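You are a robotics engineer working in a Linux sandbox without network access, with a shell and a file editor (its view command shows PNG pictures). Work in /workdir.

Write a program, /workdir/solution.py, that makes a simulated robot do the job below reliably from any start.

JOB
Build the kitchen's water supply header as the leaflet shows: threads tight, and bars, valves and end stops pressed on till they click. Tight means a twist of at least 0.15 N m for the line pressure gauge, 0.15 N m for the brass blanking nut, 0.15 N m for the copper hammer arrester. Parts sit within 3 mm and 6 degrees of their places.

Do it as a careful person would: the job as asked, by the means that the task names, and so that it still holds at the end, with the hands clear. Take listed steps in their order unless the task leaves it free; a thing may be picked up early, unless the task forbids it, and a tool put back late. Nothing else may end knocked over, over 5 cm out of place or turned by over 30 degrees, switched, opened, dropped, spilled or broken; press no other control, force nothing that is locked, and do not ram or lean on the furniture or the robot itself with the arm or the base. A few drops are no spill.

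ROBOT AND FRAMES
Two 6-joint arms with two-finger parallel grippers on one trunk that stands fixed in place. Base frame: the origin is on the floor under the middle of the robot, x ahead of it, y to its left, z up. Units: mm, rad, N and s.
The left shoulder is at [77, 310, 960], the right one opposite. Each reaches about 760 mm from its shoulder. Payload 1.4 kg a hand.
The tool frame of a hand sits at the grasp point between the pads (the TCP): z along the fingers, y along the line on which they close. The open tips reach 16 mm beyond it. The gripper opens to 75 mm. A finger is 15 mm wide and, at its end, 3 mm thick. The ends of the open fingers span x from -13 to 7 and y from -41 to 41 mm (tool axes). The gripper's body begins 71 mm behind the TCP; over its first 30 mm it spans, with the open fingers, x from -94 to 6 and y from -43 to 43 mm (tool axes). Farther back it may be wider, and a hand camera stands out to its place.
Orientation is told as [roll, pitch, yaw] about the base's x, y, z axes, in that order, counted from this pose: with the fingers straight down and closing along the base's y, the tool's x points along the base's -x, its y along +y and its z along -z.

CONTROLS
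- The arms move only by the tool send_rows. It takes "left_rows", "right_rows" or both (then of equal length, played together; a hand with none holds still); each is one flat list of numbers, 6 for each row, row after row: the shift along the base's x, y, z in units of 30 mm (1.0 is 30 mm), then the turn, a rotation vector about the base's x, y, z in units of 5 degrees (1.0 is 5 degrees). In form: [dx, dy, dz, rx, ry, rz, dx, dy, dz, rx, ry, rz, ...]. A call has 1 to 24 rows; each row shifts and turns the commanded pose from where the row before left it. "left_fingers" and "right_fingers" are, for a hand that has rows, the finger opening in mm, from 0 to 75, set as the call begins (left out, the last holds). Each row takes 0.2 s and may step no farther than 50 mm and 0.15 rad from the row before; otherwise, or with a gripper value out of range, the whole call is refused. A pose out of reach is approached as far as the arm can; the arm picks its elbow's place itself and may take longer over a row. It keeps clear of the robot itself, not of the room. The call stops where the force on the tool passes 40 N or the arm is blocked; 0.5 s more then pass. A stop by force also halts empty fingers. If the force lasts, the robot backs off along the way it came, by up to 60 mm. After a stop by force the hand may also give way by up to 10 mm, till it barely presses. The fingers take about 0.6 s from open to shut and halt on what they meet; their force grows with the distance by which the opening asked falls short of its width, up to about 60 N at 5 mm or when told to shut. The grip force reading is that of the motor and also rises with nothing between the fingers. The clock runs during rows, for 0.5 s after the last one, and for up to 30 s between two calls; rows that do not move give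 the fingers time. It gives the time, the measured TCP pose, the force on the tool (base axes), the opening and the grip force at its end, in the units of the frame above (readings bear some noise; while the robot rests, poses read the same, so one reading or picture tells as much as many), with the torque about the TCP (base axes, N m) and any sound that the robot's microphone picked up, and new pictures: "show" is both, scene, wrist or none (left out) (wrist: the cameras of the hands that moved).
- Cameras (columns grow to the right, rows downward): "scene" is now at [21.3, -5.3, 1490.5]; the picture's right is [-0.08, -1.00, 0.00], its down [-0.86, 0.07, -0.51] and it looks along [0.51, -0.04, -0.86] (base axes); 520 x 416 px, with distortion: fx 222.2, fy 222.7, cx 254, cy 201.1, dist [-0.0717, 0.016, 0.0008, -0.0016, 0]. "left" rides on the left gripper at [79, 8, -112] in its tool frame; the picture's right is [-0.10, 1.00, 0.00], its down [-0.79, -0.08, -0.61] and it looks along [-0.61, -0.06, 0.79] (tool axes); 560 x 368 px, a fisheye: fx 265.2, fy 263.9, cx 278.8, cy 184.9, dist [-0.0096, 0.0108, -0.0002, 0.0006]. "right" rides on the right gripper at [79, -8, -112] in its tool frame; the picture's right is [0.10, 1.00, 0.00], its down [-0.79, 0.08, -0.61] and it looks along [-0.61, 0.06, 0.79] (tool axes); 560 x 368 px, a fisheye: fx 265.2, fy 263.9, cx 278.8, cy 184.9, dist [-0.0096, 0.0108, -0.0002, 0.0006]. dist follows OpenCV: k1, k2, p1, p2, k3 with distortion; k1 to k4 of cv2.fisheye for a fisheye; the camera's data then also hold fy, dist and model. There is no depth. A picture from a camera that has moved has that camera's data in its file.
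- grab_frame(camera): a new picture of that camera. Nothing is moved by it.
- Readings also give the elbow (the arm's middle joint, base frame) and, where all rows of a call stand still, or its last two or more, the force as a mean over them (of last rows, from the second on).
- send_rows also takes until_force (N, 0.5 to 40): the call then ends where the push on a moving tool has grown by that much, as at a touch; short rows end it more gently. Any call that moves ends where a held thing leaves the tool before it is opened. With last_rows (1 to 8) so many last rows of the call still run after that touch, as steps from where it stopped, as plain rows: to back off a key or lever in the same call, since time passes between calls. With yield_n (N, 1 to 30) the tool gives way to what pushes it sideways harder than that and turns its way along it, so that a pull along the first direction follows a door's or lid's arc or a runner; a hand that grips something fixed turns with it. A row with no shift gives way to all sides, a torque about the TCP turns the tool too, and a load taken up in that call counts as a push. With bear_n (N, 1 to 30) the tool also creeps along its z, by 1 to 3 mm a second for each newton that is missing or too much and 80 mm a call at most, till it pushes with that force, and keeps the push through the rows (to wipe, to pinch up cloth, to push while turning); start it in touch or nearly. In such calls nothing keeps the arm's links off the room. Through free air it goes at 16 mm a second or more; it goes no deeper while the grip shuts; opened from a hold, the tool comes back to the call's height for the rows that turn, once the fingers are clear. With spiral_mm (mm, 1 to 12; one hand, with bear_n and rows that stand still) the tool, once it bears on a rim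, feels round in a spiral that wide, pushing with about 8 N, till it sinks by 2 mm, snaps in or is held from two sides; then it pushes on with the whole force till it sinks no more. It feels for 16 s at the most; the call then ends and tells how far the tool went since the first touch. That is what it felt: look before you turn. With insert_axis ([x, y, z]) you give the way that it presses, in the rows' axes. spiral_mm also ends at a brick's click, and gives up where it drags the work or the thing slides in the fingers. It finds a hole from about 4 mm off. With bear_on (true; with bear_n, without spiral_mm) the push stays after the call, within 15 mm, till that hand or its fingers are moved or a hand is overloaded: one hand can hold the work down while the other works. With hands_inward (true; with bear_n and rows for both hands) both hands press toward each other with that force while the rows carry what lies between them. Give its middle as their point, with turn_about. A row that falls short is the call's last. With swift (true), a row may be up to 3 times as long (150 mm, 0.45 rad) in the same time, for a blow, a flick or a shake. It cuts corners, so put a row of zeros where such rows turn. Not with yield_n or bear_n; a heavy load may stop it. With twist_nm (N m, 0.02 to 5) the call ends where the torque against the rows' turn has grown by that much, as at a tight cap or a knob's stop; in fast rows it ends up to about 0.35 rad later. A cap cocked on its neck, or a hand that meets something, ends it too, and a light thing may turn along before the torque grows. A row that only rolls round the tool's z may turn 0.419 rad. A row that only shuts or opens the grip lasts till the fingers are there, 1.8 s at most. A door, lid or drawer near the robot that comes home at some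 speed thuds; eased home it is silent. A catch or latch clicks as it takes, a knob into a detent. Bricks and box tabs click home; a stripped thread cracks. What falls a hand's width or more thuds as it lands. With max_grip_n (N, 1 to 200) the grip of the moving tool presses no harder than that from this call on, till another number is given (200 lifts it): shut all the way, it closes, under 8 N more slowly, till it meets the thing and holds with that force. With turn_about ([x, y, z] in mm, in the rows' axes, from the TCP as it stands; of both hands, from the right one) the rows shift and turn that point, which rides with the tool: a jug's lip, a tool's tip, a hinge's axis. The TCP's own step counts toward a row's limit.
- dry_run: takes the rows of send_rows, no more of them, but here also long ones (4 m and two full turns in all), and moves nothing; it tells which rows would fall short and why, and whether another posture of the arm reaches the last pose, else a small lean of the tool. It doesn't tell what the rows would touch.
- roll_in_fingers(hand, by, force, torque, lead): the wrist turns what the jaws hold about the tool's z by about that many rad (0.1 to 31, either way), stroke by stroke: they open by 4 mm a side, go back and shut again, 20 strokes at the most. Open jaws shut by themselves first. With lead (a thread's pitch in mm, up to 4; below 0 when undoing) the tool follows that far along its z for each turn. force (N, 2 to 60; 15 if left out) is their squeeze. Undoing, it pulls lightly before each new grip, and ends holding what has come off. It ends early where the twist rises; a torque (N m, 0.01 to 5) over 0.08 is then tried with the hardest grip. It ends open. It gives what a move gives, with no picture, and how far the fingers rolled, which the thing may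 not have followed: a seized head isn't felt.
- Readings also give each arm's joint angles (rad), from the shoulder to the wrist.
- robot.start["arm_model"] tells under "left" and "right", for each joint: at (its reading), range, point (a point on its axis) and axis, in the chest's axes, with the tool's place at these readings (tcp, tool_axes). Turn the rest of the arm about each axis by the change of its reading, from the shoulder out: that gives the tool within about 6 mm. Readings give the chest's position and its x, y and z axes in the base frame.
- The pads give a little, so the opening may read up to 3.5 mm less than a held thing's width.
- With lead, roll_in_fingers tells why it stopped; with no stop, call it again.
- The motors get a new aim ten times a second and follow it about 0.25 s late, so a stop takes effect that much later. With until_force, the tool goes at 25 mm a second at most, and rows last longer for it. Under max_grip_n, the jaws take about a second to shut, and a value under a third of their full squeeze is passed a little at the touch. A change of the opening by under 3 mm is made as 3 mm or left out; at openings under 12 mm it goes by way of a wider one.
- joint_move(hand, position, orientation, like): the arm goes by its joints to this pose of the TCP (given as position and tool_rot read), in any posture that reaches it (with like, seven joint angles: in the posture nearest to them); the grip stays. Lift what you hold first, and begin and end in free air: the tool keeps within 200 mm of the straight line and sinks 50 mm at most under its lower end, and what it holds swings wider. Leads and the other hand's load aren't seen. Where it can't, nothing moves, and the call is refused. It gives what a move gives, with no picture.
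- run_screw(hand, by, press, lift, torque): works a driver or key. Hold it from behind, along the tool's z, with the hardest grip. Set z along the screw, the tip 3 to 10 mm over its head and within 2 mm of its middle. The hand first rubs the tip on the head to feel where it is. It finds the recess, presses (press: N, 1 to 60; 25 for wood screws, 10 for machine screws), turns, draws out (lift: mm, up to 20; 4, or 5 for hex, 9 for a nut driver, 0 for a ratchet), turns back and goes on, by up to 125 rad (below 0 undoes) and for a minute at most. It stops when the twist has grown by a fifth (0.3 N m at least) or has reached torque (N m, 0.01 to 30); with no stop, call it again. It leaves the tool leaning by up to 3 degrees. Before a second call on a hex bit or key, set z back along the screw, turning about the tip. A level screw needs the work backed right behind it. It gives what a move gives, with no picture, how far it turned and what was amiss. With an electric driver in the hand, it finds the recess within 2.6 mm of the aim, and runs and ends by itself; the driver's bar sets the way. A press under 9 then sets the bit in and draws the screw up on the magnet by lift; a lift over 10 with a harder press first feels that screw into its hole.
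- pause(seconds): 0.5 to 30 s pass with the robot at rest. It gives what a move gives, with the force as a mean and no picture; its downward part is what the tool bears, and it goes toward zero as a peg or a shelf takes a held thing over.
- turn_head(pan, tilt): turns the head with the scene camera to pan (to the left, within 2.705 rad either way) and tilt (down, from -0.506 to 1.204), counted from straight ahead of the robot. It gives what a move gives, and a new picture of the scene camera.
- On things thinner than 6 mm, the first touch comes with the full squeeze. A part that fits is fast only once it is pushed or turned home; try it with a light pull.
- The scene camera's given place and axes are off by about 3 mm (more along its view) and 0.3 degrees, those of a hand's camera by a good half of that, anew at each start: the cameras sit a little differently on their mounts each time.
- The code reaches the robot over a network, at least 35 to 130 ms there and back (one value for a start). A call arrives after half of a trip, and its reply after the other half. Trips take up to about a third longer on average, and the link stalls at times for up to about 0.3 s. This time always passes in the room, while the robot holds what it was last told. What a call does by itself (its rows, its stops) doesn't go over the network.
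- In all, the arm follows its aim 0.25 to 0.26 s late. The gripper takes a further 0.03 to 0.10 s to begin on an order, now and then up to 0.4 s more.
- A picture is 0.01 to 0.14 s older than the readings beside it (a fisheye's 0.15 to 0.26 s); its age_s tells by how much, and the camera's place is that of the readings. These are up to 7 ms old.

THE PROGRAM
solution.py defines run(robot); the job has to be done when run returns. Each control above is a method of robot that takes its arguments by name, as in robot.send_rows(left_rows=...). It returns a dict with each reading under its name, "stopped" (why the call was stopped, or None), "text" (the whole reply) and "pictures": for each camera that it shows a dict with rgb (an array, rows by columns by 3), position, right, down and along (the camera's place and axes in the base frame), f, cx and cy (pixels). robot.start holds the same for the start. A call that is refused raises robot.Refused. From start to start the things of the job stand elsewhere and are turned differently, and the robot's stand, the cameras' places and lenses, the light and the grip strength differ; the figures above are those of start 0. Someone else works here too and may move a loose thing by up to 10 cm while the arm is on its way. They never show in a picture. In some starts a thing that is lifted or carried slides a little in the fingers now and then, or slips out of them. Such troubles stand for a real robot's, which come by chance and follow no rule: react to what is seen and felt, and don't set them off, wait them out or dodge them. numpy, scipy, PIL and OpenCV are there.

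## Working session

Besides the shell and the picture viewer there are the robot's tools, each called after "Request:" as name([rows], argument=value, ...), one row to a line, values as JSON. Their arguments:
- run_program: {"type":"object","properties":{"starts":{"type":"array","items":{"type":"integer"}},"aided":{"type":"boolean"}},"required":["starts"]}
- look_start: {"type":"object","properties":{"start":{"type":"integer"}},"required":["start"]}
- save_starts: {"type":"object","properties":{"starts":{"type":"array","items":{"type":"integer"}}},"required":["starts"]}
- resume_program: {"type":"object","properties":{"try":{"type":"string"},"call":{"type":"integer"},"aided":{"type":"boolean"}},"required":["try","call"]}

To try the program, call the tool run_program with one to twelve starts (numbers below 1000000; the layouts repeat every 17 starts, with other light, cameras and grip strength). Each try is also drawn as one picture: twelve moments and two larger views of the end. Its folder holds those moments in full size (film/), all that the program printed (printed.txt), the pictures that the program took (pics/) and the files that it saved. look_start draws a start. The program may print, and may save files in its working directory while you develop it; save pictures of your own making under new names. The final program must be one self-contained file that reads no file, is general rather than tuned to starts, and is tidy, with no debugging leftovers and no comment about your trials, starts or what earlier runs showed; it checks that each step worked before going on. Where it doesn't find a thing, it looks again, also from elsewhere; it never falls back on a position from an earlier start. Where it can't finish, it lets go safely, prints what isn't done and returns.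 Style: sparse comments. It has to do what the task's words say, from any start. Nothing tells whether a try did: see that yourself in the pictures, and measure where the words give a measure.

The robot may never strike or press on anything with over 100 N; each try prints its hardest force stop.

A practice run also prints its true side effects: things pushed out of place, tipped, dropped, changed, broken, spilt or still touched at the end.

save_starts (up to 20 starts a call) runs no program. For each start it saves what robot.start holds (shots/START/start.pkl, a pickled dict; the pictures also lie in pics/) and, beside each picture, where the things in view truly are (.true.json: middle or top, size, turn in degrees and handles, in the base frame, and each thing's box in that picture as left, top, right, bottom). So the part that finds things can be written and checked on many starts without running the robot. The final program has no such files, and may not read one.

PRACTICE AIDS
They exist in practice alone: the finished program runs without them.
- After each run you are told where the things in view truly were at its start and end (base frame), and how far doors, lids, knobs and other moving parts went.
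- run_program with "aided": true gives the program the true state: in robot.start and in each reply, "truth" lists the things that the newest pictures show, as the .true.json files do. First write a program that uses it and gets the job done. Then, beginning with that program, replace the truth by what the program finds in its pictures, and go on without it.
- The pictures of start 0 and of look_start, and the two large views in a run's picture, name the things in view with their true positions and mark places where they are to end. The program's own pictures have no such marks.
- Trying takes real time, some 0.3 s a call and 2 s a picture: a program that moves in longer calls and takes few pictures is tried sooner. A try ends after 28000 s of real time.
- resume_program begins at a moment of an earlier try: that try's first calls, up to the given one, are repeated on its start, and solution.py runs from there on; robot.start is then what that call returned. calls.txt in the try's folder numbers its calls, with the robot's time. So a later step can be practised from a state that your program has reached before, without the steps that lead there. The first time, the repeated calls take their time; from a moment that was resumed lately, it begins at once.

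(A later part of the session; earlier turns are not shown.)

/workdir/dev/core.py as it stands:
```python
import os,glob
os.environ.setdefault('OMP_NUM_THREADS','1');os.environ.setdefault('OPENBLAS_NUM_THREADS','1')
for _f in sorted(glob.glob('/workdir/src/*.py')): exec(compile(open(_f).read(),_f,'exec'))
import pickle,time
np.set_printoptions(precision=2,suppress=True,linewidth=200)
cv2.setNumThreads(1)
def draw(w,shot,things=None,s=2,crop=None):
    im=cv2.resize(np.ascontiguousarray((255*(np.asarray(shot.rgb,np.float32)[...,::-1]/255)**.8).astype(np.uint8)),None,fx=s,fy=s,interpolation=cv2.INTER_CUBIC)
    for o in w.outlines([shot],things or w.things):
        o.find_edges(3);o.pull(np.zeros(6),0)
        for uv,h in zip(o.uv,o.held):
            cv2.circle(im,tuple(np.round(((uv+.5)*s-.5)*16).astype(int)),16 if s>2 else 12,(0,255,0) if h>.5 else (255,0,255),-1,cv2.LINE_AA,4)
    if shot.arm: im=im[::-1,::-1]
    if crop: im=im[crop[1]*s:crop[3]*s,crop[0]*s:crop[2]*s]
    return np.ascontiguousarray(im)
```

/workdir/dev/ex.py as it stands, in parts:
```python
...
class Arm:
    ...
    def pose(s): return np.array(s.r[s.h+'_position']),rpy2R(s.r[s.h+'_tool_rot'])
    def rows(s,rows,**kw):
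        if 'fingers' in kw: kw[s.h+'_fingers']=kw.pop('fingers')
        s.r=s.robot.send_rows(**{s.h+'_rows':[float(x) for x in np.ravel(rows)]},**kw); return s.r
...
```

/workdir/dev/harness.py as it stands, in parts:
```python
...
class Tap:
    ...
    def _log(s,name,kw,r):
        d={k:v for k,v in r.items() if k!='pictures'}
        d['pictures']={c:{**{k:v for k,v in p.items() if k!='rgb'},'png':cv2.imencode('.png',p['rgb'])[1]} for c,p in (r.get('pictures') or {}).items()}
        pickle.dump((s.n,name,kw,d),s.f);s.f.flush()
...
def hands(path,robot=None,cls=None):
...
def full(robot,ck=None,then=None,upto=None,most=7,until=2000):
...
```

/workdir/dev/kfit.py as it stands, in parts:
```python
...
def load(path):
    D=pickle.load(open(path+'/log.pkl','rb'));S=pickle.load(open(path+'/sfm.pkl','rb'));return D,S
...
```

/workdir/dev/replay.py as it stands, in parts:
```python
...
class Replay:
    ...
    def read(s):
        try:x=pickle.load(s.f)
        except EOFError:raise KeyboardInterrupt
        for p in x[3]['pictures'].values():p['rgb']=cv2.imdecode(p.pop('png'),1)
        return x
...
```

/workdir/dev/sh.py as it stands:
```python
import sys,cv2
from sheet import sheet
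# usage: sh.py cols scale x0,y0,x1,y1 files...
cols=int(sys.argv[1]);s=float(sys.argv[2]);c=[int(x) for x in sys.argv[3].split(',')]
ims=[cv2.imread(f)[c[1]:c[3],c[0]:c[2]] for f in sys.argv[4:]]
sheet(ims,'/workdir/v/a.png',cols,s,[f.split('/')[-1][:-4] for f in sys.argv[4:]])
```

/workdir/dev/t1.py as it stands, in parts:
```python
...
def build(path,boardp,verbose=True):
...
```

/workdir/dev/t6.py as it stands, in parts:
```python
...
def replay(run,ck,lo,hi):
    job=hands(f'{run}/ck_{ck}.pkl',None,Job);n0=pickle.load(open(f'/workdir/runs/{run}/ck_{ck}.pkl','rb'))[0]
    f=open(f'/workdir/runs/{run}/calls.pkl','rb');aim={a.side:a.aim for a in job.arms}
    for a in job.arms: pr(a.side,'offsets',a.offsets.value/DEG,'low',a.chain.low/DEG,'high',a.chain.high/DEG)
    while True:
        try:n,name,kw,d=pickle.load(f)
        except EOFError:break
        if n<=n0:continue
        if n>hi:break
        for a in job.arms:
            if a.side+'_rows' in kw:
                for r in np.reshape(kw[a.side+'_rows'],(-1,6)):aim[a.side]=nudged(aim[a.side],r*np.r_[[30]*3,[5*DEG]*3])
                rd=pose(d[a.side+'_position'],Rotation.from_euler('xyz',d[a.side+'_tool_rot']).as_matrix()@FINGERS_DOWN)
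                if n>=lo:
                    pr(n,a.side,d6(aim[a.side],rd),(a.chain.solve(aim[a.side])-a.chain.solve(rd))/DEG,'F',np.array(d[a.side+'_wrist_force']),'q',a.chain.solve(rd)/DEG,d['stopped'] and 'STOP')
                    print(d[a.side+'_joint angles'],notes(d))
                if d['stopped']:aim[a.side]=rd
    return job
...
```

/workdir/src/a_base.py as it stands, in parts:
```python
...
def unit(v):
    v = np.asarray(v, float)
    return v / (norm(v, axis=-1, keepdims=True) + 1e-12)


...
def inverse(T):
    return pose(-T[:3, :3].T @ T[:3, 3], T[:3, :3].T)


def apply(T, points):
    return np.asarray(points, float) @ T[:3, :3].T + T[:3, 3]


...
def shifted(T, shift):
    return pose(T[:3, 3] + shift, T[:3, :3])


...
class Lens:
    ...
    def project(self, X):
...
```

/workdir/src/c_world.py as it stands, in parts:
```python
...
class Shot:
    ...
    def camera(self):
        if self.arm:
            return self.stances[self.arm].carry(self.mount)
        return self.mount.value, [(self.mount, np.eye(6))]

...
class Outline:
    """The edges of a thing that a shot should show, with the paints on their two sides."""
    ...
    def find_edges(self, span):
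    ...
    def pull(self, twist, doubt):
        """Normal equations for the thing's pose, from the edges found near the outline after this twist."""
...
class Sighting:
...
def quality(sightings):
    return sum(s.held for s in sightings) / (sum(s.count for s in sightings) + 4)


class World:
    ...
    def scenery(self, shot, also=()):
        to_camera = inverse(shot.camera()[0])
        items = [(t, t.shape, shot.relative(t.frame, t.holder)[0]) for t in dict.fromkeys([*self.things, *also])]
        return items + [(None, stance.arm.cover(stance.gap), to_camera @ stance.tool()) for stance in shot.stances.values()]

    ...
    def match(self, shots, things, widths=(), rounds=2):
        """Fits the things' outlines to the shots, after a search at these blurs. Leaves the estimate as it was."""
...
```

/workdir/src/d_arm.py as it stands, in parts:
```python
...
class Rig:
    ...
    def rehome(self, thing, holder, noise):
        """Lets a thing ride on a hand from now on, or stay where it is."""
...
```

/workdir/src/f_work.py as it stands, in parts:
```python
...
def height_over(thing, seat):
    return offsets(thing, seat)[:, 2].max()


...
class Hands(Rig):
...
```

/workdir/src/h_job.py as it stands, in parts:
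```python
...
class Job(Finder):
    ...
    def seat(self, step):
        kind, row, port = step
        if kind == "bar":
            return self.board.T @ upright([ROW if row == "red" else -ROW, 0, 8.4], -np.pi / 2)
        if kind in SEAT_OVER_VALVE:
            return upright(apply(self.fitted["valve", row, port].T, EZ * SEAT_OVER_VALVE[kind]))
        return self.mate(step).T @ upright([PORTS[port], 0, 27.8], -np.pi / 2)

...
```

```bash
cd /workdir; awk '/checkpoint 12/{f=1} /checkpoint 13/{f=0} f' runs/033_start128/log.txt | cut -c1-170 | head -60; awk '/checkpoint 17/{f=1} /checkpoint 18/{f=0} f' runs/032_start125/log.txt | cut -c1-170 | head -40; head -14 runs/032_start125/log.txt | cut -c1-170
```

```text
== checkpoint 12 at call 787 t=1366.3 cpu 16
LEG blue pipe right True 0.3 h [ 0.  0. 52.] from (46, 40) to (30, 40) [538.3  22.1 830.6] [0. 0. 1.]
  #790 look blue pipe q [57, 60] [ 522.5 -199.9  747.2] [-0.8  0.9 -2.8] err [ 2.1  3.6 -2.3] tilt 0
  #795 look blue pipe q [52, 58] [537.7  21.6 855.9] [ -4.9   4.  -13.7] inhand [-3.2 -3.9 52. ] (44, 46) err [ 5.7  5.5 -2.8] tilt 1
  #799 t=1391.1 lower blue pipe 0 [0. 0. 0.] [-0.7 -0.4 20.  -0.1  0.2 -0.1]
  #800 look blue pipe q [45, 40, 32] [537.1  22.1 850.4] [  0.2   0.6 -25.3] inhand [-2.9 -4.  51.7] (50, 46) err [ 5.5  5.9 -2.1] tilt 7
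  #800 t=1391.1 lower blue pipe 0 [0. 0. 0.] [-1.2  0.  19.8  0.3  0.6 -6.2]
  #803 look blue pipe q [51, 49, 48] [540.8  23.5 864.8] [  1.6  -0.3 -23. ] inhand [-3.2 -3.9 51.8] (48, 45) err [ 6.4  5.5 -1.7] tilt 8
  #807 t=1400.4 lower blue pipe 1 [0. 0. 0.] [-0.5 -0.1 20.  -0.2  0.2  0.2]
  #808 look blue pipe q [53, 53, 52] [537.6  22.  849.9] [ -1.    1.2 -20.1] inhand [-3.7 -4.4 51.9] (49, 46) err [ 6.5  6.5 -2.6] tilt 6
  #808 t=1400.4 lower blue pipe 1 [0. 0. 0.] [-0.8 -0.1 19.3 -0.8  1.3 -1. ]
  #811 look blue pipe q [49, 42, 53] [538.5  22.6 863.8] [  0.2  -0.7 -22.1] inhand [-2.5 -3.3 51.6] (51, 44) err [ 5.   5.6 -2.7] tilt 6
  #814 t=1408.8 lower blue pipe 2 [-1.2 -0.7  0. ] [-1.7 -1.4 19.8 -0.1 -0.   0.1]
  #815 look blue pipe q [50, 47, 57] [537.3  20.6 849.6] [ -0.9   0.4 -20.1] inhand [-3.1 -4.2 52.1] (52, 45) err [ 5.6  6.2 -2.9] tilt 5
  #815 t=1408.8 lower blue pipe 2 [-1.2 -0.7  0. ] [-1.1 -1.5 19.  -0.8  0.6 -0.9]
  #818 look blue pipe q [52, 42, 45] [539.3  22.  862.1] [  0.3  -0.8 -22.1] inhand [-2.  -3.2 51.7] (54, 44) err [ 4.8  6.  -2.4] tilt 5
  #824 t=1419.8 lower blue pipe 3 [1.1 0.8 0. ] [-0.2  0.4 19.6 -0.2  0.3  0.2]
  #825 look blue pipe q [40, 45, 37] [541.1  24.8 849.7] [  4.   -4.5 -18. ] inhand [-0.7 -1.3 52.3] (53, 37) err [ 4.8  5.8 -3. ] tilt 4
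  #825 t=1419.8 lower blue pipe 3 [1.1 0.8 0. ] [ 2.7  2.7 19.2  3.2 -5.1  1.1]
  #828 look blue pipe q [46, 37, 37] [539.7  22.6 865. ] [  4.1  -4.  -16.6] inhand [ 1.2  1.6 49.9] (51, 38) err [ 0.7  3.3 -0.6] tilt 5
  #832 t=1429.2 lower blue pipe 4 [-2.2 -1.7  0. ] [-3.  -2.3 20.6 -0.  -0.  -0. ]
  #833 look blue pipe q [53, 40, 37] [535.4  20.5 851.2] [  0.3  -0.4 -18.7] inhand [ 1.4  1.9 49.8] (51, 38) err [ 1.2  2.4 -1.3] tilt 1
  #833 t=1429.2 lower blue pipe 4 [-2.2 -1.7  0. ] [-3.  -1.7 20.7  0.2 -0.4  0.5]
  #836 look blue pipe q [52, 47, 52] [534.4  17.4 858.7] [ -0.5   0.6 -18.7] inhand [ 1.7  2.3 49.6] (51, 38) err [ 0.8  2.6 -0.8] tilt 2
  #842 t=1440.3 lower blue pipe 5 [2.3 1.6 0. ] [ 2.3  2.5 21.3 -0.1 -0.3  0. ]
  #843 look blue pipe q [50, 43, 35] [541.3  24.1 851.4] [  0.2  -0.4 -19.1] inhand [ 1.8  2.6 49.6] (51, 38) err [-0.   2.  -1.1] tilt 1
  #843 t=1440.3 lower blue pipe 5 [2.3 1.6 0. ] [ 2.9  1.9 20.9  0.1 -0.4  0.1]
  #846 look blue pipe q [50, 40, 38] [540.9  25.2 862.2] [  0.9  -0.5 -19. ] inhand [ 1.6  2.4 49.7] (50, 38) err [ 0.4  2.7 -1.3] tilt 1
  #852 t=1451.3 lower blue pipe 6 [-1.3  0.6  0. ] [-1.3  1.7 21.5  0.1  0.   0.2]
  #853 look blue pipe q [52, 41, 39] [537.7  24.1 851.1] [  0.5  -0.4 -19. ] inhand [ 1.5  2.4 49.7] (51, 37) err [ 1.4  2.8 -1.4] tilt 2
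  #853 t=1451.3 lower blue pipe 6 [-1.3  0.6  0. ] [-0.7  1.9 20.6  0.4 -0.4  0.1]
  #856 look blue pipe q [51, 53, 52] [537.7  23.4 862.5] [  0.4  -0.8 -19.2] inhand [ 1.6  2.3 49.6] (51, 37) err [ 1.1  2.3 -1. ] tilt 2
  #860 t=1460.5 lower blue pipe 7 [ 0.1 -1.4 -0. ] [ 0.3 -1.1 21.   0.  -0.1  0.1]
  #861 look blue pipe q [47, 39, 36] [538.9  21.3 851. ] [  0.1  -0.1 -19. ] inhand [ 1.6  2.3 49.7] (51, 36) err [ 0.8  3.3 -0.5] tilt 3
  #861 t=1460.5 lower blue pipe 7 [ 0.1 -1.4 -0. ] [ 0.4 -0.9 20.5  0.1 -0.2  0.2]
  #864 look blue pipe q [53, 42, 45] [539.   21.1 865.1] [ -0.1  -0.1 -19.1] inhand [ 2.1  2.9 49.4] (51, 37) err [-0.   2.1 -0.4] tilt 2
  #866 t=1468.0 lower blue pipe 8 [-3.4 -2.4  0. ] [-4.  -2.7 21.4 -0.1  0.2 -0. ]
  #867 look blue pipe q [48, 34, 30] [534.4  20.9 851.3] [ -0.1   0.3 -19.2] inhand [ 1.7  2.6 49.6] (51, 37) err [ 0.6  3.  -1.2] tilt 3
  #867 t=1468.0 lower blue pipe 8 [-3.4 -2.4  0. ] [-4.  -1.3 20.8 -0.1  0.3 -0. ]
  #870 look blue pipe q [45, 47, 49] [534.4  21.4 862.5] [  0.4  -0.1 -19.2] inhand [ 1.6  2.4 49.7] (51, 36) err [ 1.4  3.1 -1. ] tilt 3
  #872 t=1475.6 lower blue pipe 9 [3.4 2.4 0. ] [ 5.5  3.2 21.7  0.1 -0.3  0.1]
  #873 look blue pipe q [45, 40, 41] [543.7  25.5 851.4] [  0.    0.1 -19.1] inhand [ 1.6  2.4 49.8] (51, 37) err [ 0.7  2.4 -1.1] tilt 2
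  #873 t=1475.6 lower blue pipe 9 [3.4 2.4 0. ] [ 5.2  3.1 20.9  0.   0.1  0.1]
  #876 look blue pipe q [52, 51, 49] [542.9  24.9 862.5] [ -0.6   0.4 -18.9] inhand [ 1.7  2.6 49.6] (51, 37) err [ 1.2  2.2 -1. ] tilt 3
  #880 t=1485.2 lower blue pipe 10 [0.5 1.8 0. ] [-0.4  2.8 21.2  0.5 -0.1  0.3]
  #881 look blue pipe q [51, 38, 47] [538.9  25.5 851.3] [  0.5  -0.4 -19. ] inhand [ 1.7  2.5 49.7] (51, 37) err [ 0.6  2.2 -1.2] tilt 2
  #881 t=1485.2 lower blue pipe 10 [0.5 1.8 0. ] [ 0.4  3.2 20.8  0.5 -0.5  0.2]
  #884 look blue pipe q [49, 48, 51] [536.3  21.  857.2] [ -1.4   1.2 -19.4] inhand [ 1.7  2.6 49.8] (51, 39) err [ 0.2  2.7 -1.3] tilt 2
  #889 t=1495.2 lower blue pipe 11 [ 1.8 -0.2  0. ] [-0.2 -1.3  9.1 -0.5  0.8 -0.1]
  #890 look blue pipe q [47, 48, 49] [539.   22.6 839.2] [  0.2   0.3 -19.2] inhand [ 1.5  2.4 49.8] (51, 38) err [ 1.2  2.4 -1.3] tilt 2
  #890 t=1495.2 lower blue pipe 11 [ 1.8 -0.2  0. ] [ 0.5  0.3  8.7  0.3  0.3 -0.1]
  #891 t=1498.0 press blue pipe 4 [6.2 4.2 6. ] [ 1.2  0.9 -0.2 -0.   0.2 -0.1]
  #892 t=1499.4 press blue pipe 9 [-5.5 -4.6  6.3] [ 0.   0.9 -0.6 -0.2  0.1  0.1]
  #896 look blue pipe q [52, 53] [538.9  22.  830.6] [  0.1  -0.5 -19.2] err [0.6 2.  0.1] tilt 0
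  #896 t=1503.9 check blue pipe [ 0.4 -0.4  0.1] [  0.1  -0.5 -19.2]
== checkpoint 17 at call 922 t=1646.0 cpu 43
LEG stop left True 1.2 h [ 0.  0. 20.] from (51, 40) to (-40, 40) [535.8 -27.6 887.1] [0. 0. 1.]
  #924 look stop q [74] [505.8 267.3 749.5] [-0.1 -0.2 -8.3]
  #931 look stop q [66] [537.8 -26.8 924.6] [  1.2   0.4 -99.5] inhand [ 0.3  0.4 20.4] (60, 40)
  #931 look blue pipe q [57, 56] [536.1 -27.4 830.3] [  0.8  -0.3 -99.3] err [-2.4  3.5 -0.2] tilt 0
  #934 t=1669.0 lower stop 0 [-0.3 -0.4  0. ] [-0.1  0.8 18.1 -0.1 -0.   0.1]
  #935 look stop q [67] [534.9 -27.2 905. ] [ -0.1  -0.1 -99. ] inhand [ 0.3  0.4 20.5] (60, 40)
  #935 t=1669.0 lower stop 0 [-0.3 -0.4  0. ] [-0.9  0.3 17.9 -0.1  0.   0.3]
  #938 look stop q [66] [535.3 -26.5 929.9] [  0.2  -0.4 -97.7] inhand [ 0.8  1.1 20.2] (58, 40)
  #938 look blue pipe q [60] [536.3 -27.5 830.4] [  1.1  -2.  -99.3] err [-1.9  3.  -0.1] tilt 1
  #944 t=1680.8 lower stop 1 [-0.4 -0.4  0. ] [ 0.8 -0.3 18.6 -0.  -0.2  0.1]
  #945 look stop q [65] [536.4 -27.8 905. ] [  0.3  -0.3 -98.3] inhand [ 0.6  0.8 20.4] (57, 40)
  #945 t=1680.8 lower stop 1 [-0.4 -0.4  0. ] [ 0.6 -0.4 18.  -0.  -0.3  1. ]
  #948 look stop q [64] [535.6 -28.1 922.4] [  0.   -0.3 -97.8] inhand [ 1.   1.3 20.1] (57, 40)
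  #948 look blue pipe q [61] [536.  -27.4 830.2] [  0.8  -0.2 -99.3] err [-2.5  3.4 -0.3] tilt 0
  #952 t=1690.1 lower stop 2 [-1.5  0.4 -0. ] [-0.1 -0.1 18.2  0.3 -0.6  0.2]
  #953 look stop q [66] [536.  -27.1 905. ] [  0.7   0.  -98.7] inhand [ 0.6  0.9 20.4] (56, 40)
  #953 t=1690.1 lower stop 2 [-1.5  0.4 -0. ] [ 0.2  0.3 17.9  0.4 -0.4  0.6]
  #956 look stop q [61] [533.1 -26.7 923.8] [  0.   -0.  -98.9] inhand [ 1.   1.4 20.1] (56, 40)
  #956 look blue pipe q [60] [536.  -27.3 830.2] [  0.8  -0.3 -99.3] err [-2.5  3.5 -0.3] tilt 0
  #958 t=1698.0 lower stop 3 [ 0.4 -1.5  0. ] [ 1.2 -1.3 18.9  0.  -0.1  0.1]
  #959 look stop q [66] [537.2 -28.3 905.1] [ -0.1   0.2 -99. ] inhand [ 0.6  0.9 20.4] (56, 40)
  #959 t=1698.0 lower stop 3 [ 0.4 -1.5  0. ] [ 1.4 -0.9 18.   0.1  0.2  0.3]
  #962 look stop q [62] [537.7 -28.3 925.1] [ -0.   -0.  -99.5] inhand [ 0.9  1.3 20.2] (57, 40)
  #962 look blue pipe q [61] [536.1 -27.3 830.2] [  0.7  -0.2 -99.3] err [-2.3  3.5 -0.3] tilt 0
  #966 t=1707.7 lower stop 4 [-2.3  1.6 -0. ] [-2.1  1.7 18.7  0.1 -0.2  0.3]
  #967 look stop q [66] [533.7 -25.6 905.1] [  0.2   0.1 -99. ] inhand [ 0.6  0.8 20.5] (57, 40)
  #967 t=1707.7 lower stop 4 [-2.3  1.6 -0. ] [-2.1  1.7 18.   0.2 -0.1  0.3]
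  #970 look stop q [65] [533.3 -26.5 931.3] [  0.   -0.2 -99.8] inhand [ 0.9  1.2 20.3] (57, 40)
  #970 look blue pipe q [62] [536.  -27.3 830.3] [  0.6  -0.2 -99.3] err [-2.4  3.5 -0.2] tilt 0
  #975 t=1719.1 lower stop 5 [ 1.5 -2.4  0. ] [ 3.5 -2.5 18.8  0.  -0.5 -0. ]
  #976 look stop q [67] [539.7 -28.9 905.1] [  0.6  -0.4 -98.7] inhand [ 0.6  0.8 20.5] (57, 40)
  #976 t=1719.1 lower stop 5 [ 1.5 -2.4  0. ] [ 3.9 -1.6 18.1  0.  -0.6  0.6]
  #979 look stop q [63] [536.3 -31.3 926.3] [ -0.   -0.2 -99.2] inhand [ 0.9  1.2 20.3] (57, 40)
  #979 look blue pipe q [59] [536.2 -27.1 830.2] [  0.7   0.2 -99.3] err [-2.   3.6 -0.3] tilt 0
  #981 t=1727.4 lower stop 6 [0.2 1.1 0. ] [-3.4  3.8  2.2  1.   1.6 -0.1]
  #982 look stop q [68] [532.6 -23.9 889.4] [  -0.9    0.5 -104.1] inhand [ 0.3  0.9 20.6] (62, 39)
  #982 t=1727.4 lower stop 6 [0.2 1.1 0. ] [-3.2  3.4  2.3 -0.1  0.9 -4.8]
  #983 t=1730.1 press stop 4 [ 2.3 -1.3  6.3] [ 1.7 -0.7  1.6 -0.1 -0.4 -0. ]
  #984 t=1731.6 press stop 9 [-3.2  1.2  8.3] [ 0.9 -0.1  1.  -0.2 -0.5  0. ]
LEG red pipe left True 0.5 h [ 0.  0. 52.] from (-59, 50) to (-20, 50) [636.2  32.5 830.8] [0. 0. 1.]
  #686 look red pipe q [65] [ 410.7 -251.4  748.8] [ 0.4  0.4 -9.6] err [-0.   1.2 -0.7] tilt 0
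  #693 look red pipe q [52, 53, 54] [637.3  34.1 862.6] [ 1.2 -2.1  9.3] inhand [ 0.6  0.7 49.6] (-29, 48) err [-2.   2.2  0.1] tilt 0
  #699 t=1305.4 lower red pipe 0 [0. 0. 0.] [ 1.4 -1.  21.5 -0.1 -0.1 -0.1]
  #700 look red pipe q [56, 55, 57] [635.7  30.2 852.3] [-1.3 -0.   7.3] inhand [ 0.9  0.4 49.6] (-7, 48) err [-3.4  3.  -0.2] tilt 2
  #700 t=1305.4 lower red pipe 0 [0. 0. 0.] [ -0.5  -2.3  21.5  -1.2  -0.3 -22.4]
  #703 look red pipe q [63] [635.   32.7 864. ] [-1.3  0.1  7. ] inhand [ 1.2  0.3 49.6] (-7, 48) err [-3.   2.5  0.5] tilt 2
!! #703 t=1308.7 Trouble('the red pipe sits badly in the fingers')
the red pipe sits badly in the fingers
  #712 look red pipe q [68] [ 435.2 -157.6  739.5] [-0.1  0.1 -0. ] err [-0.8  1.5 -1. ] tilt 0
LEG red pipe left True 0.5 h [ 0.  0. 52.] from (-50, 50) to (-20, 50) [636.2  32.5 830.8] [0. 0. 1.]
  #714 look red pipe q [66] [ 435.3 -157.8  739.3] [ 0.2  0.3 -0.1] err [-0.6  1.  -1.2] tilt 0
  #719 look red pipe q [55, 54, 51] [637.6  31.  863.3] [-0.1 -1.2 30.2] inhand [-0.5  2.  50.8] (-50, 49) err [-2.1  2.8 -0.2] tilt 0
  #722 t=1342.3 lower red pipe 0 [0. 0. 0.] [-1.8  0.7  6.6  0.4  0.8 -0. ]
```

```bash
cd /workdir; ls -la runs/*/calls.pkl | awk '{print $5,$9}' | tail -22; ls v/ | grep src; python3 dev/sh.py 3 2 470,340,670,560 runs/032_start125/ov_0{935,945,953,959,967,982}_left.jpg
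```

```text
7410466 runs/021_start31/calls.pkl
10546802 runs/022_start40/calls.pkl
16196286 runs/022_start43/calls.pkl
10983600 runs/022_start46/calls.pkl
10234189 runs/022_start48/calls.pkl
966671 runs/023_start48/calls.pkl
15515740 runs/024_start52/calls.pkl
16227620 runs/024_start57/calls.pkl
18766376 runs/024_start63/calls.pkl
12317304 runs/025_start74/calls.pkl
32802684 runs/025_start80/calls.pkl
2391687 runs/026_start74/calls.pkl
34691346 runs/027_start90/calls.pkl
26929845 runs/027_start99/calls.pkl
38657103 runs/028_start85/calls.pkl
37543762 runs/028_start94/calls.pkl
33686253 runs/028_start97/calls.pkl
34509297 runs/028_start99/calls.pkl
1031564 runs/029_start3/calls.pkl
24139521 runs/032_start125/calls.pkl
27483419 runs/033_start128/calls.pkl
16081470 runs/034_start131/calls.pkl
src_025
src_027
src_030
src_031
```

View /workdir/v/a.png

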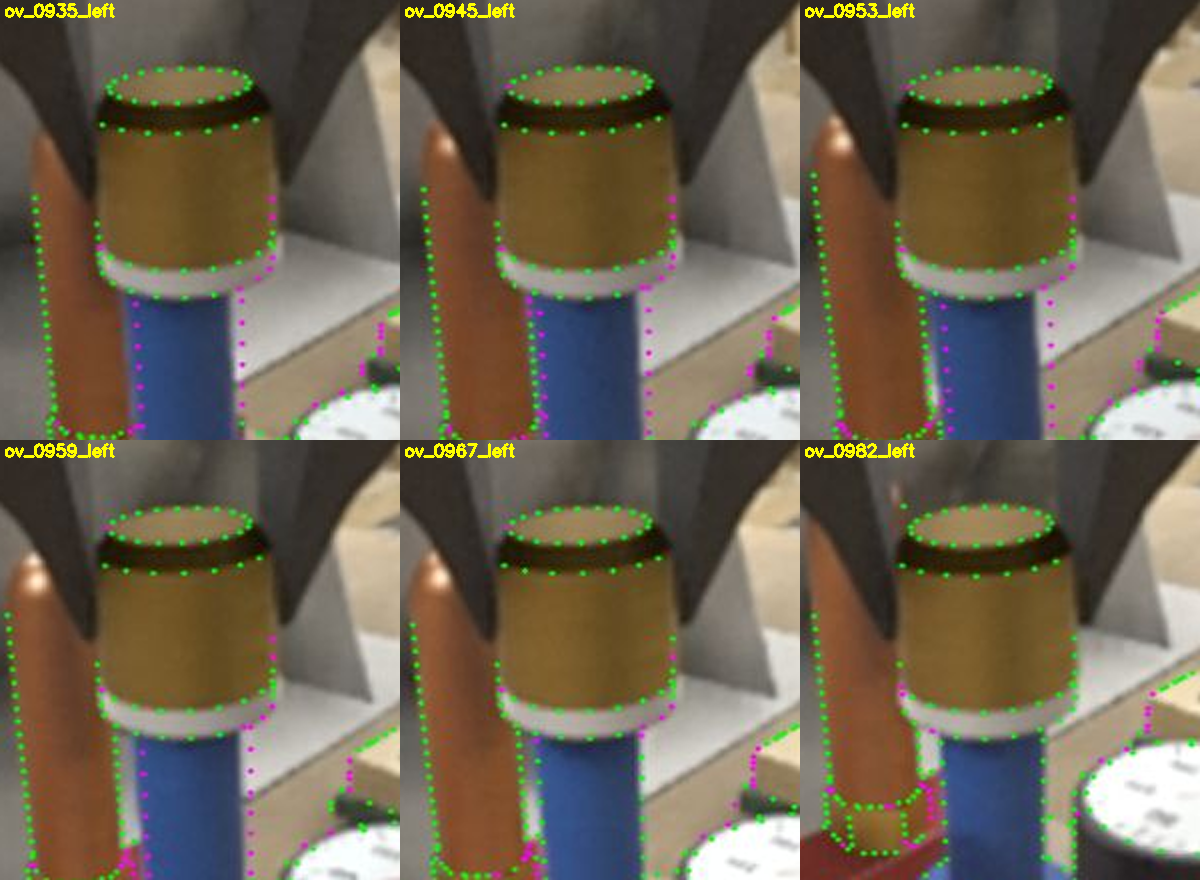

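```bash
cd /workdir; rm -rf v/src_032; cp -r src v/src_032; cd dev; cat > t33.py <<'E'
from harness import *
import core
Hands.trace=lambda *a:None;Hands.shown=lambda *a:None
run,ck=sys.argv[1:3]
class Replay:
    class Refused(Exception):pass
    def __init__(s,path):s.f=open(path,'rb');pickle.load(s.f);s.n=0
    def __getattr__(s,name):
        def f(**kw):
            s.n,nm,k,r=pickle.load(s.f);assert nm==name,(s.n,nm,name)
            for p in r['pictures'].values():p['rgb']=cv2.imdecode(p.pop('png'),1)
            s.truth=r.get('truth') or s.__dict__.get('truth');return r
        return f
job=hands(ck);job.robot=Replay(f'/workdir/runs/{run}/calls.pkl')
init=Sighting.__init__
def init2(s,o,tw):
    s.near=[]
    for d in (0.5,1.0,2.0):o.pull(tw,d);s.near.append(o.held.sum())
    init(s,o,tw)
Sighting.__init__=init2
spot=Job.spot;rows=[];rng=np.random.default_rng(1)
def probe(s,shot,thing,doubts):
    w=s.world;frame=thing.frame;holder=thing.holder
    if len(doubts)>1 and thing.kind in('pipe','stop') and (holder or thing not in s.fitted.values()):
      T0=frame.value;W0=thing.T
      for case in ('none','drop','pivot') if holder else ('none','shift'):
        state=(list(w.unknowns),w.info,w.away,w.covariance,w.random);w.random=rng
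        if case=='drop':frame.value=shifted(T0,EZ*rng.uniform(1.5,5)@holder.T[:3,:3])
        if case=='pivot':frame.value=pose(PINCH,rot(EY*rng.choice([-1,1])*rng.uniform(3,8)*DEG))@pose(-PINCH)@T0
        if case=='shift':frame.value=shifted(T0,rot(EZ*rng.uniform(0,7))@EX*rng.uniform(2,6))
        out=[]
        for level,doubt in enumerate(doubts):
            thing.frame=frame;s.rehome(thing,holder,doubt)
            F=w.match([shot],[thing],(6,3,1.5) if level else (3,1.5))
            if not F:break
            W=shot.camera()[0]@F[0].T
            out.append([quality(F),*(np.array(F[0].near)/(F[0].count+4)),norm((W[:3,3]-W0[:3,3])[:2]),abs(W[2,3]-W0[2,3])])
        else:rows.append((run,s.robot.n,thing.kind,bool(holder),case,np.array(out)))
        frame.value=T0;thing.frame=frame;w.unknowns,w.info,w.away,w.covariance,w.random=state
    return spot(s,shot,thing,doubts)
Job.spot=probe
try:job.build()
except (AssertionError,EOFError) as e:print('diverged',repr(e))
print(len(rows),job.robot.n);pickle.dump(rows,open(f'/tmp/{run}.pkl','wb'))
E
(timeout 560 python3 t33.py 032_start125 031_start125/ck_09.pkl | tail -3) & (timeout 560 python3 t33.py 033_start128 031_start128/ck_09.pkl | tail -3;  timeout 300 python3 t33.py 034_start131 031_start131/ck_09.pkl | tail -3); wait
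```

```text
the red pipe sits badly in the fingers
191 1009
227 1087
124 985
```

```bash
cd /workdir/dev; cat > t34.py <<'E'
import pickle,numpy as np,glob
np.set_printoptions(precision=2,suppress=True,linewidth=200)
R=sum((pickle.load(open(f,'rb')) for f in glob.glob('/tmp/03?_start*.pkl')),[])
def choose(o,col,pen,stop):
    n=next((i+1 for i in range(len(o)) if o[i,0]>stop),len(o))
    return np.argmax(o[:n,col]-pen*np.arange(n))
for key in sorted({r[2:5] for r in R}):
    O=[r[5] for r in R if r[2:5]==key];print(key,len(O),'q',np.mean([o[:,0] for o in O],0),'tol',np.mean([o[:,2] for o in O],0),'xy',np.mean([o[:,4] for o in O],0),'z',np.mean([o[:,5] for o in O],0))
    s=''
    for col,pen in((0,.05),(0,.1),(1,.05),(2,.05),(3,.05),(3,.03),(2,.08)):
        L=[choose(o,col,pen,.58) for o in O];e=np.array([o[l,4:] for o,l in zip(O,L)])
        s+=f'  c{col}/{pen}: w{np.mean(np.array(L)>0):.2f} {np.sqrt((e**2).mean(0))}'
    print('    ',s)
E
python3 t34.py | cut -c1-260
```

```text
('pipe', False, 'none') 32 q [0.61 0.62] tol [0.74 0.75] xy [0.56 1.42] z [0.45 1.98]
       c0/0.05: w0.09 [0.79 1.  ]  c0/0.1: w0.06 [0.77 0.87]  c1/0.05: w0.09 [0.91 1.14]  c2/0.05: w0.09 [0.91 1.14]  c3/0.05: w0.09 [0.91 1.34]  c3/0.03: w0.12 [0.95 1.38]  c2/0.08: w0.03 [0.86 0.96]
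('pipe', False, 'shift') 32 q [0.57 0.62] tol [0.71 0.75] xy [1.78 1.35] z [0.44 2.  ]
       c0/0.05: w0.44 [1.41 2.03]  c0/0.1: w0.28 [1.65 1.6 ]  c1/0.05: w0.38 [1.43 1.96]  c2/0.05: w0.31 [1.51 1.92]  c3/0.05: w0.31 [1.51 1.92]  c3/0.03: w0.38 [1.43 1.96]  c2/0.08: w0.25 [1.69 1.89]
('pipe', True, 'drop') 77 q [0.46 0.53 0.52] tol [0.57 0.67 0.67] xy [1.02 2.9  4.1 ] z [1.89 1.03 1.34]
       c0/0.05: w0.53 [3.09 1.31]  c0/0.1: w0.30 [1.97 1.65]  c1/0.05: w0.57 [3.79 1.39]  c2/0.05: w0.52 [3.72 1.42]  c3/0.05: w0.45 [3.18 1.45]  c3/0.03: w0.60 [3.34 1.4 ]  c2/0.08: w0.43 [3.19 1.47]
('pipe', True, 'none') 77 q [0.54 0.53 0.52] tol [0.67 0.67 0.67] xy [0.77 2.88 3.46] z [0.28 1.01 1.26]
       c0/0.05: w0.05 [1.41 0.54]  c0/0.1: w0.01 [1.3  0.54]  c1/0.05: w0.08 [1.91 0.61]  c2/0.05: w0.06 [1.42 0.67]  c3/0.05: w0.06 [1.42 0.67]  c3/0.03: w0.09 [1.48 0.68]  c2/0.08: w0.01 [1.1  0.51]
('pipe', True, 'pivot') 77 q [0.51 0.53 0.52] tol [0.65 0.67 0.67] xy [3.91 2.75 3.98] z [0.51 1.07 1.29]
       c0/0.05: w0.29 [3.4  0.75]  c0/0.1: w0.16 [3.86 0.8 ]  c1/0.05: w0.26 [3.74 0.92]  c2/0.05: w0.23 [3.51 0.9 ]  c3/0.05: w0.21 [3.64 0.86]  c3/0.03: w0.27 [3.43 0.9 ]  c2/0.08: w0.16 [3.81 0.83]
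('stop', False, 'none') 32 q [0.67 0.67] tol [0.74 0.74] xy [0.51 0.64] z [0.21 0.47]
       c0/0.05: w0.00 [0.71 0.32]  c0/0.1: w0.00 [0.71 0.32]  c1/0.05: w0.00 [0.71 0.32]  c2/0.05: w0.00 [0.71 0.32]  c3/0.05: w0.00 [0.71 0.32]  c3/0.03: w0.00 [0.71 0.32]  c2/0.08: w0.00 [0.71 0.32]
('stop', False, 'shift') 32 q [0.67 0.67] tol [0.74 0.74] xy [0.61 0.66] z [0.23 0.46]
       c0/0.05: w0.00 [0.76 0.32]  c0/0.1: w0.00 [0.76 0.32]  c1/0.05: w0.00 [0.76 0.32]  c2/0.05: w0.00 [0.76 0.32]  c3/0.05: w0.00 [0.76 0.32]  c3/0.03: w0.00 [0.76 0.32]  c2/0.08: w0.00 [0.76 0.32]
('stop', True, 'drop') 61 q [0.42 0.62 0.63] tol [0.53 0.71 0.71] xy [0.72 1.16 1.23] z [2.54 0.61 0.73]
       c0/0.05: w0.62 [1.41 1.05]  c0/0.1: w0.62 [1.42 1.05]  c1/0.05: w0.62 [1.41 1.05]  c2/0.05: w0.62 [1.41 1.04]  c3/0.05: w0.62 [1.41 1.04]  c3/0.03: w0.62 [1.41 1.04]  c2/0.08: w0.62 [1.41 1.04]
('stop', True, 'none') 61 q [0.61 0.62 0.62] tol [0.7  0.71 0.71] xy [0.75 1.15 1.19] z [0.39 0.62 0.71]
       c0/0.05: w0.07 [1.   0.92]  c0/0.1: w0.02 [0.9  0.91]  c1/0.05: w0.03 [0.9  0.91]  c2/0.05: w0.02 [0.9  0.91]  c3/0.05: w0.02 [0.9  0.91]  c3/0.03: w0.02 [0.9  0.91]  c2/0.08: w0.02 [0.9  0.91]
('stop', True, 'pivot') 61 q [0.56 0.62 0.63] tol [0.68 0.71 0.71] xy [1.12 1.19 1.22] z [0.49 0.64 0.68]
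       c0/0.05: w0.36 [1.33 1.  ]  c0/0.1: w0.21 [1.39 0.99]  c1/0.05: w0.26 [1.38 1.  ]  c2/0.05: w0.23 [1.35 0.99]  c3/0.05: w0.08 [1.39 0.98]  c3/0.03: w0.16 [1.39 0.99]  c2/0.08: w0.08 [1.39 0.98]
```

```bash
cd /workdir/dev; cat > t35.py <<'E'
exec(open('t33.py').read().split("init=Sighting")[0])
rows=[];crops=[]
def shown(s,shot,things):
    w=s.world;sc=w.scenery(shot)
    for t in w.things:
        if t.kind!='pipe' or norm(t.p-shot.arm.T[:3,3])>130:continue
        step=[k for k,v in s.fitted.items() if v is t];T0=t.frame.value
        if step and shot.arm.load and height_over(shot.arm.load,s.seat(('stop',*step[0][1:])))<25:continue
        if step:t.frame.value=s.seat(step[0])
        o=Outline(shot,t,sc);t.frame.value=T0
        if len(o.uv)<10:continue
        o.find_edges(3);own=apply(inverse(o.T),o.X);eye=inverse(o.T)[:3,3]
        k=(o.weight*np.exp(-.5*o.found**2/1.5**2)).argmax(0);f=o.found[k,np.arange(len(k))];wt=o.weight[k,np.arange(len(k))]
        jz=o.J[:,:3]@o.T[:3,2];rad=unit(own*[1,1,0]);jr=((o.J[:,:3]@o.T[:3,:3])*rad).sum(1);front=rad@unit(eye*[1,1,0])
        el=np.arctan2(eye[2]-own[:,2],norm(eye[:2]))/DEG
        rows.append(np.c_[np.full(len(f),0 if t.holder else 1 if step else 2),np.full(len(f),t.colour=='red'),own[:,2],norm(own[:,:2],axis=1),front,jz,jr,f,wt,el])
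        if t in things and len(crops)<200:
            uv=shot.lens.project(apply(o.T,EZ*45)[None])[0];x,y=np.round(uv).astype(int)
            if 30<x<530 and 75<y<293:crops.append((s.robot.n,shot.rgb[y-75:y+75,x-30:x+30][::-1,::-1,::-1]))
Hands.shown=shown
job.build();pickle.dump((np.vstack(rows),crops),open(f'/tmp/e_{run}.pkl','wb'))
E
(timeout 560 python3 t35.py 032_start125 031_start125/ck_09.pkl | tail -3) & (timeout 560 python3 t35.py 033_start128 031_start128/ck_09.pkl | tail -3;  timeout 300 python3 t35.py 034_start131 031_start131/ck_09.pkl | tail -3); wait
cat > t36.py <<'E'
import pickle,numpy as np,glob,cv2
D=[pickle.load(open(f,'rb')) for f in sorted(glob.glob('/tmp/e_03*.pkl'))]
A=np.vstack([d[0] for d in D]);st,red,z,r,front,jz,jr,f,wt,el=A.T
cls={'foot near':(z<.05)&(r>7)&(front>.6),'ring low':(abs(z-21.1)<.02)&(front>.6),'ring up':(abs(z-24.5)<.02)&(front>.6),'top far':(abs(z-75)<.02)&(r>7)&(front<-.6),'top near':(abs(z-75)<.02)&(r>7)&(front>.6),'bore far':(z>75)&(r<7)&(front<-.6),'bore near':(z>75)&(r<7)&(front>.6),'bore side':(z>75)&(r<7)&(abs(front)<.2),'barrel':(z>1)&(z<74)&(abs(jz)<.3)&(abs(front)<.2)}
for c,m in cls.items():
    s=f'{c:10}'
    for k,nm in enumerate(('held','seated','rack')):
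      for rd in(1,0):
        mm=m&(st==k)&(red==rd);g=mm&(wt>.15);j=jr if c in('barrel','bore side') else jz
        v=(f/j)[g];s+=f' | {nm} {"BR"[rd]} {g.sum():4}/{mm.sum():4} '+(f'{np.median(v):5.2f} ±{1.48*np.median(abs(v-np.median(v))):.2f}' if g.sum()>5 else ' '*11)
    print(s)
ims=[c for d in D for n,c in d[1][::len(d[1])//6][:6]]
im=np.vstack([np.hstack(ims[i:i+9]) for i in(0,9)]);cv2.imwrite('/workdir/v/a.png',cv2.resize(im,None,fx=3.3,fy=3.3,interpolation=cv2.INTER_CUBIC))
E
python3 t36.py 2>&1 | cut -c1-250
```

```text
the red pipe sits badly in the fingers
foot near  | held R   72/  76  0.04 ±0.14 | held B  106/ 128 -0.09 ±0.35 | seated R    0/   0             | seated B    0/   0             | rack R    6/   6 -0.07 ±0.03 | rack B    0/   0            
ring low   | held R  154/ 154  1.15 ±0.10 | held B  275/ 278  0.70 ±0.36 | seated R   36/ 125 -0.07 ±0.14 | seated B   53/ 138 -0.16 ±0.27 | rack R   47/  53  0.61 ±0.18 | rack B  111/ 154  0.43 ±0.72
ring up    | held R  154/ 154 -0.04 ±0.09 | held B  278/ 278 -0.25 ±0.24 | seated R   62/ 132 -0.71 ±0.32 | seated B   31/ 144 -0.74 ±0.67 | rack R   76/  81 -0.25 ±0.21 | rack B  147/ 177 -0.04 ±0.36
top far    | held R    1/   1             | held B  117/ 166 -0.05 ±0.15 | seated R   98/  98 -1.34 ±0.57 | seated B  112/ 114 -1.35 ±0.85 | rack R   68/  73 -0.45 ±0.39 | rack B  165/ 172 -0.29 ±0.77
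top near   | held R   65/ 139  0.00 ±0.19 | held B   80/ 251  0.32 ±0.25 | seated R   48/  49  0.29 ±0.43 | seated B   14/  14  0.39 ±0.97 | rack R   53/  65  0.79 ±0.37 | rack B   60/  86  0.96 ±0.40
bore far   | held R    2/   2             | held B  117/ 174  0.17 ±0.16 | seated R   74/  74 -0.88 ±0.30 | seated B   88/  97 -0.77 ±0.39 | rack R   52/  57 -0.02 ±0.16 | rack B  111/ 119 -0.04 ±0.47
bore near  | held R   11/  21  0.15 ±0.29 | held B   48/ 158 -0.06 ±0.24 | seated R   92/  92 -0.48 ±0.38 | seated B  110/ 111 -0.53 ±0.42 | rack R   55/  60  0.03 ±0.16 | rack B  135/ 148  0.12 ±0.20
bore side  | held R    0/   0             | held B    6/  20 -0.12 ±0.81 | seated R   32/  35 -0.61 ±0.62 | seated B   53/  55 -0.46 ±0.79 | rack R   25/  26 -0.31 ±0.19 | rack B   57/  66 -0.30 ±0.28
barrel     | held R  562/ 626 -0.05 ±0.15 | held B 1064/1071  0.11 ±0.29 | seated R  503/ 553 -0.00 ±0.41 | seated B  556/ 585  0.21 ±0.45 | rack R  424/ 450 -0.05 ±0.17 | rack B  917/ 929 -0.01 ±0.29
```

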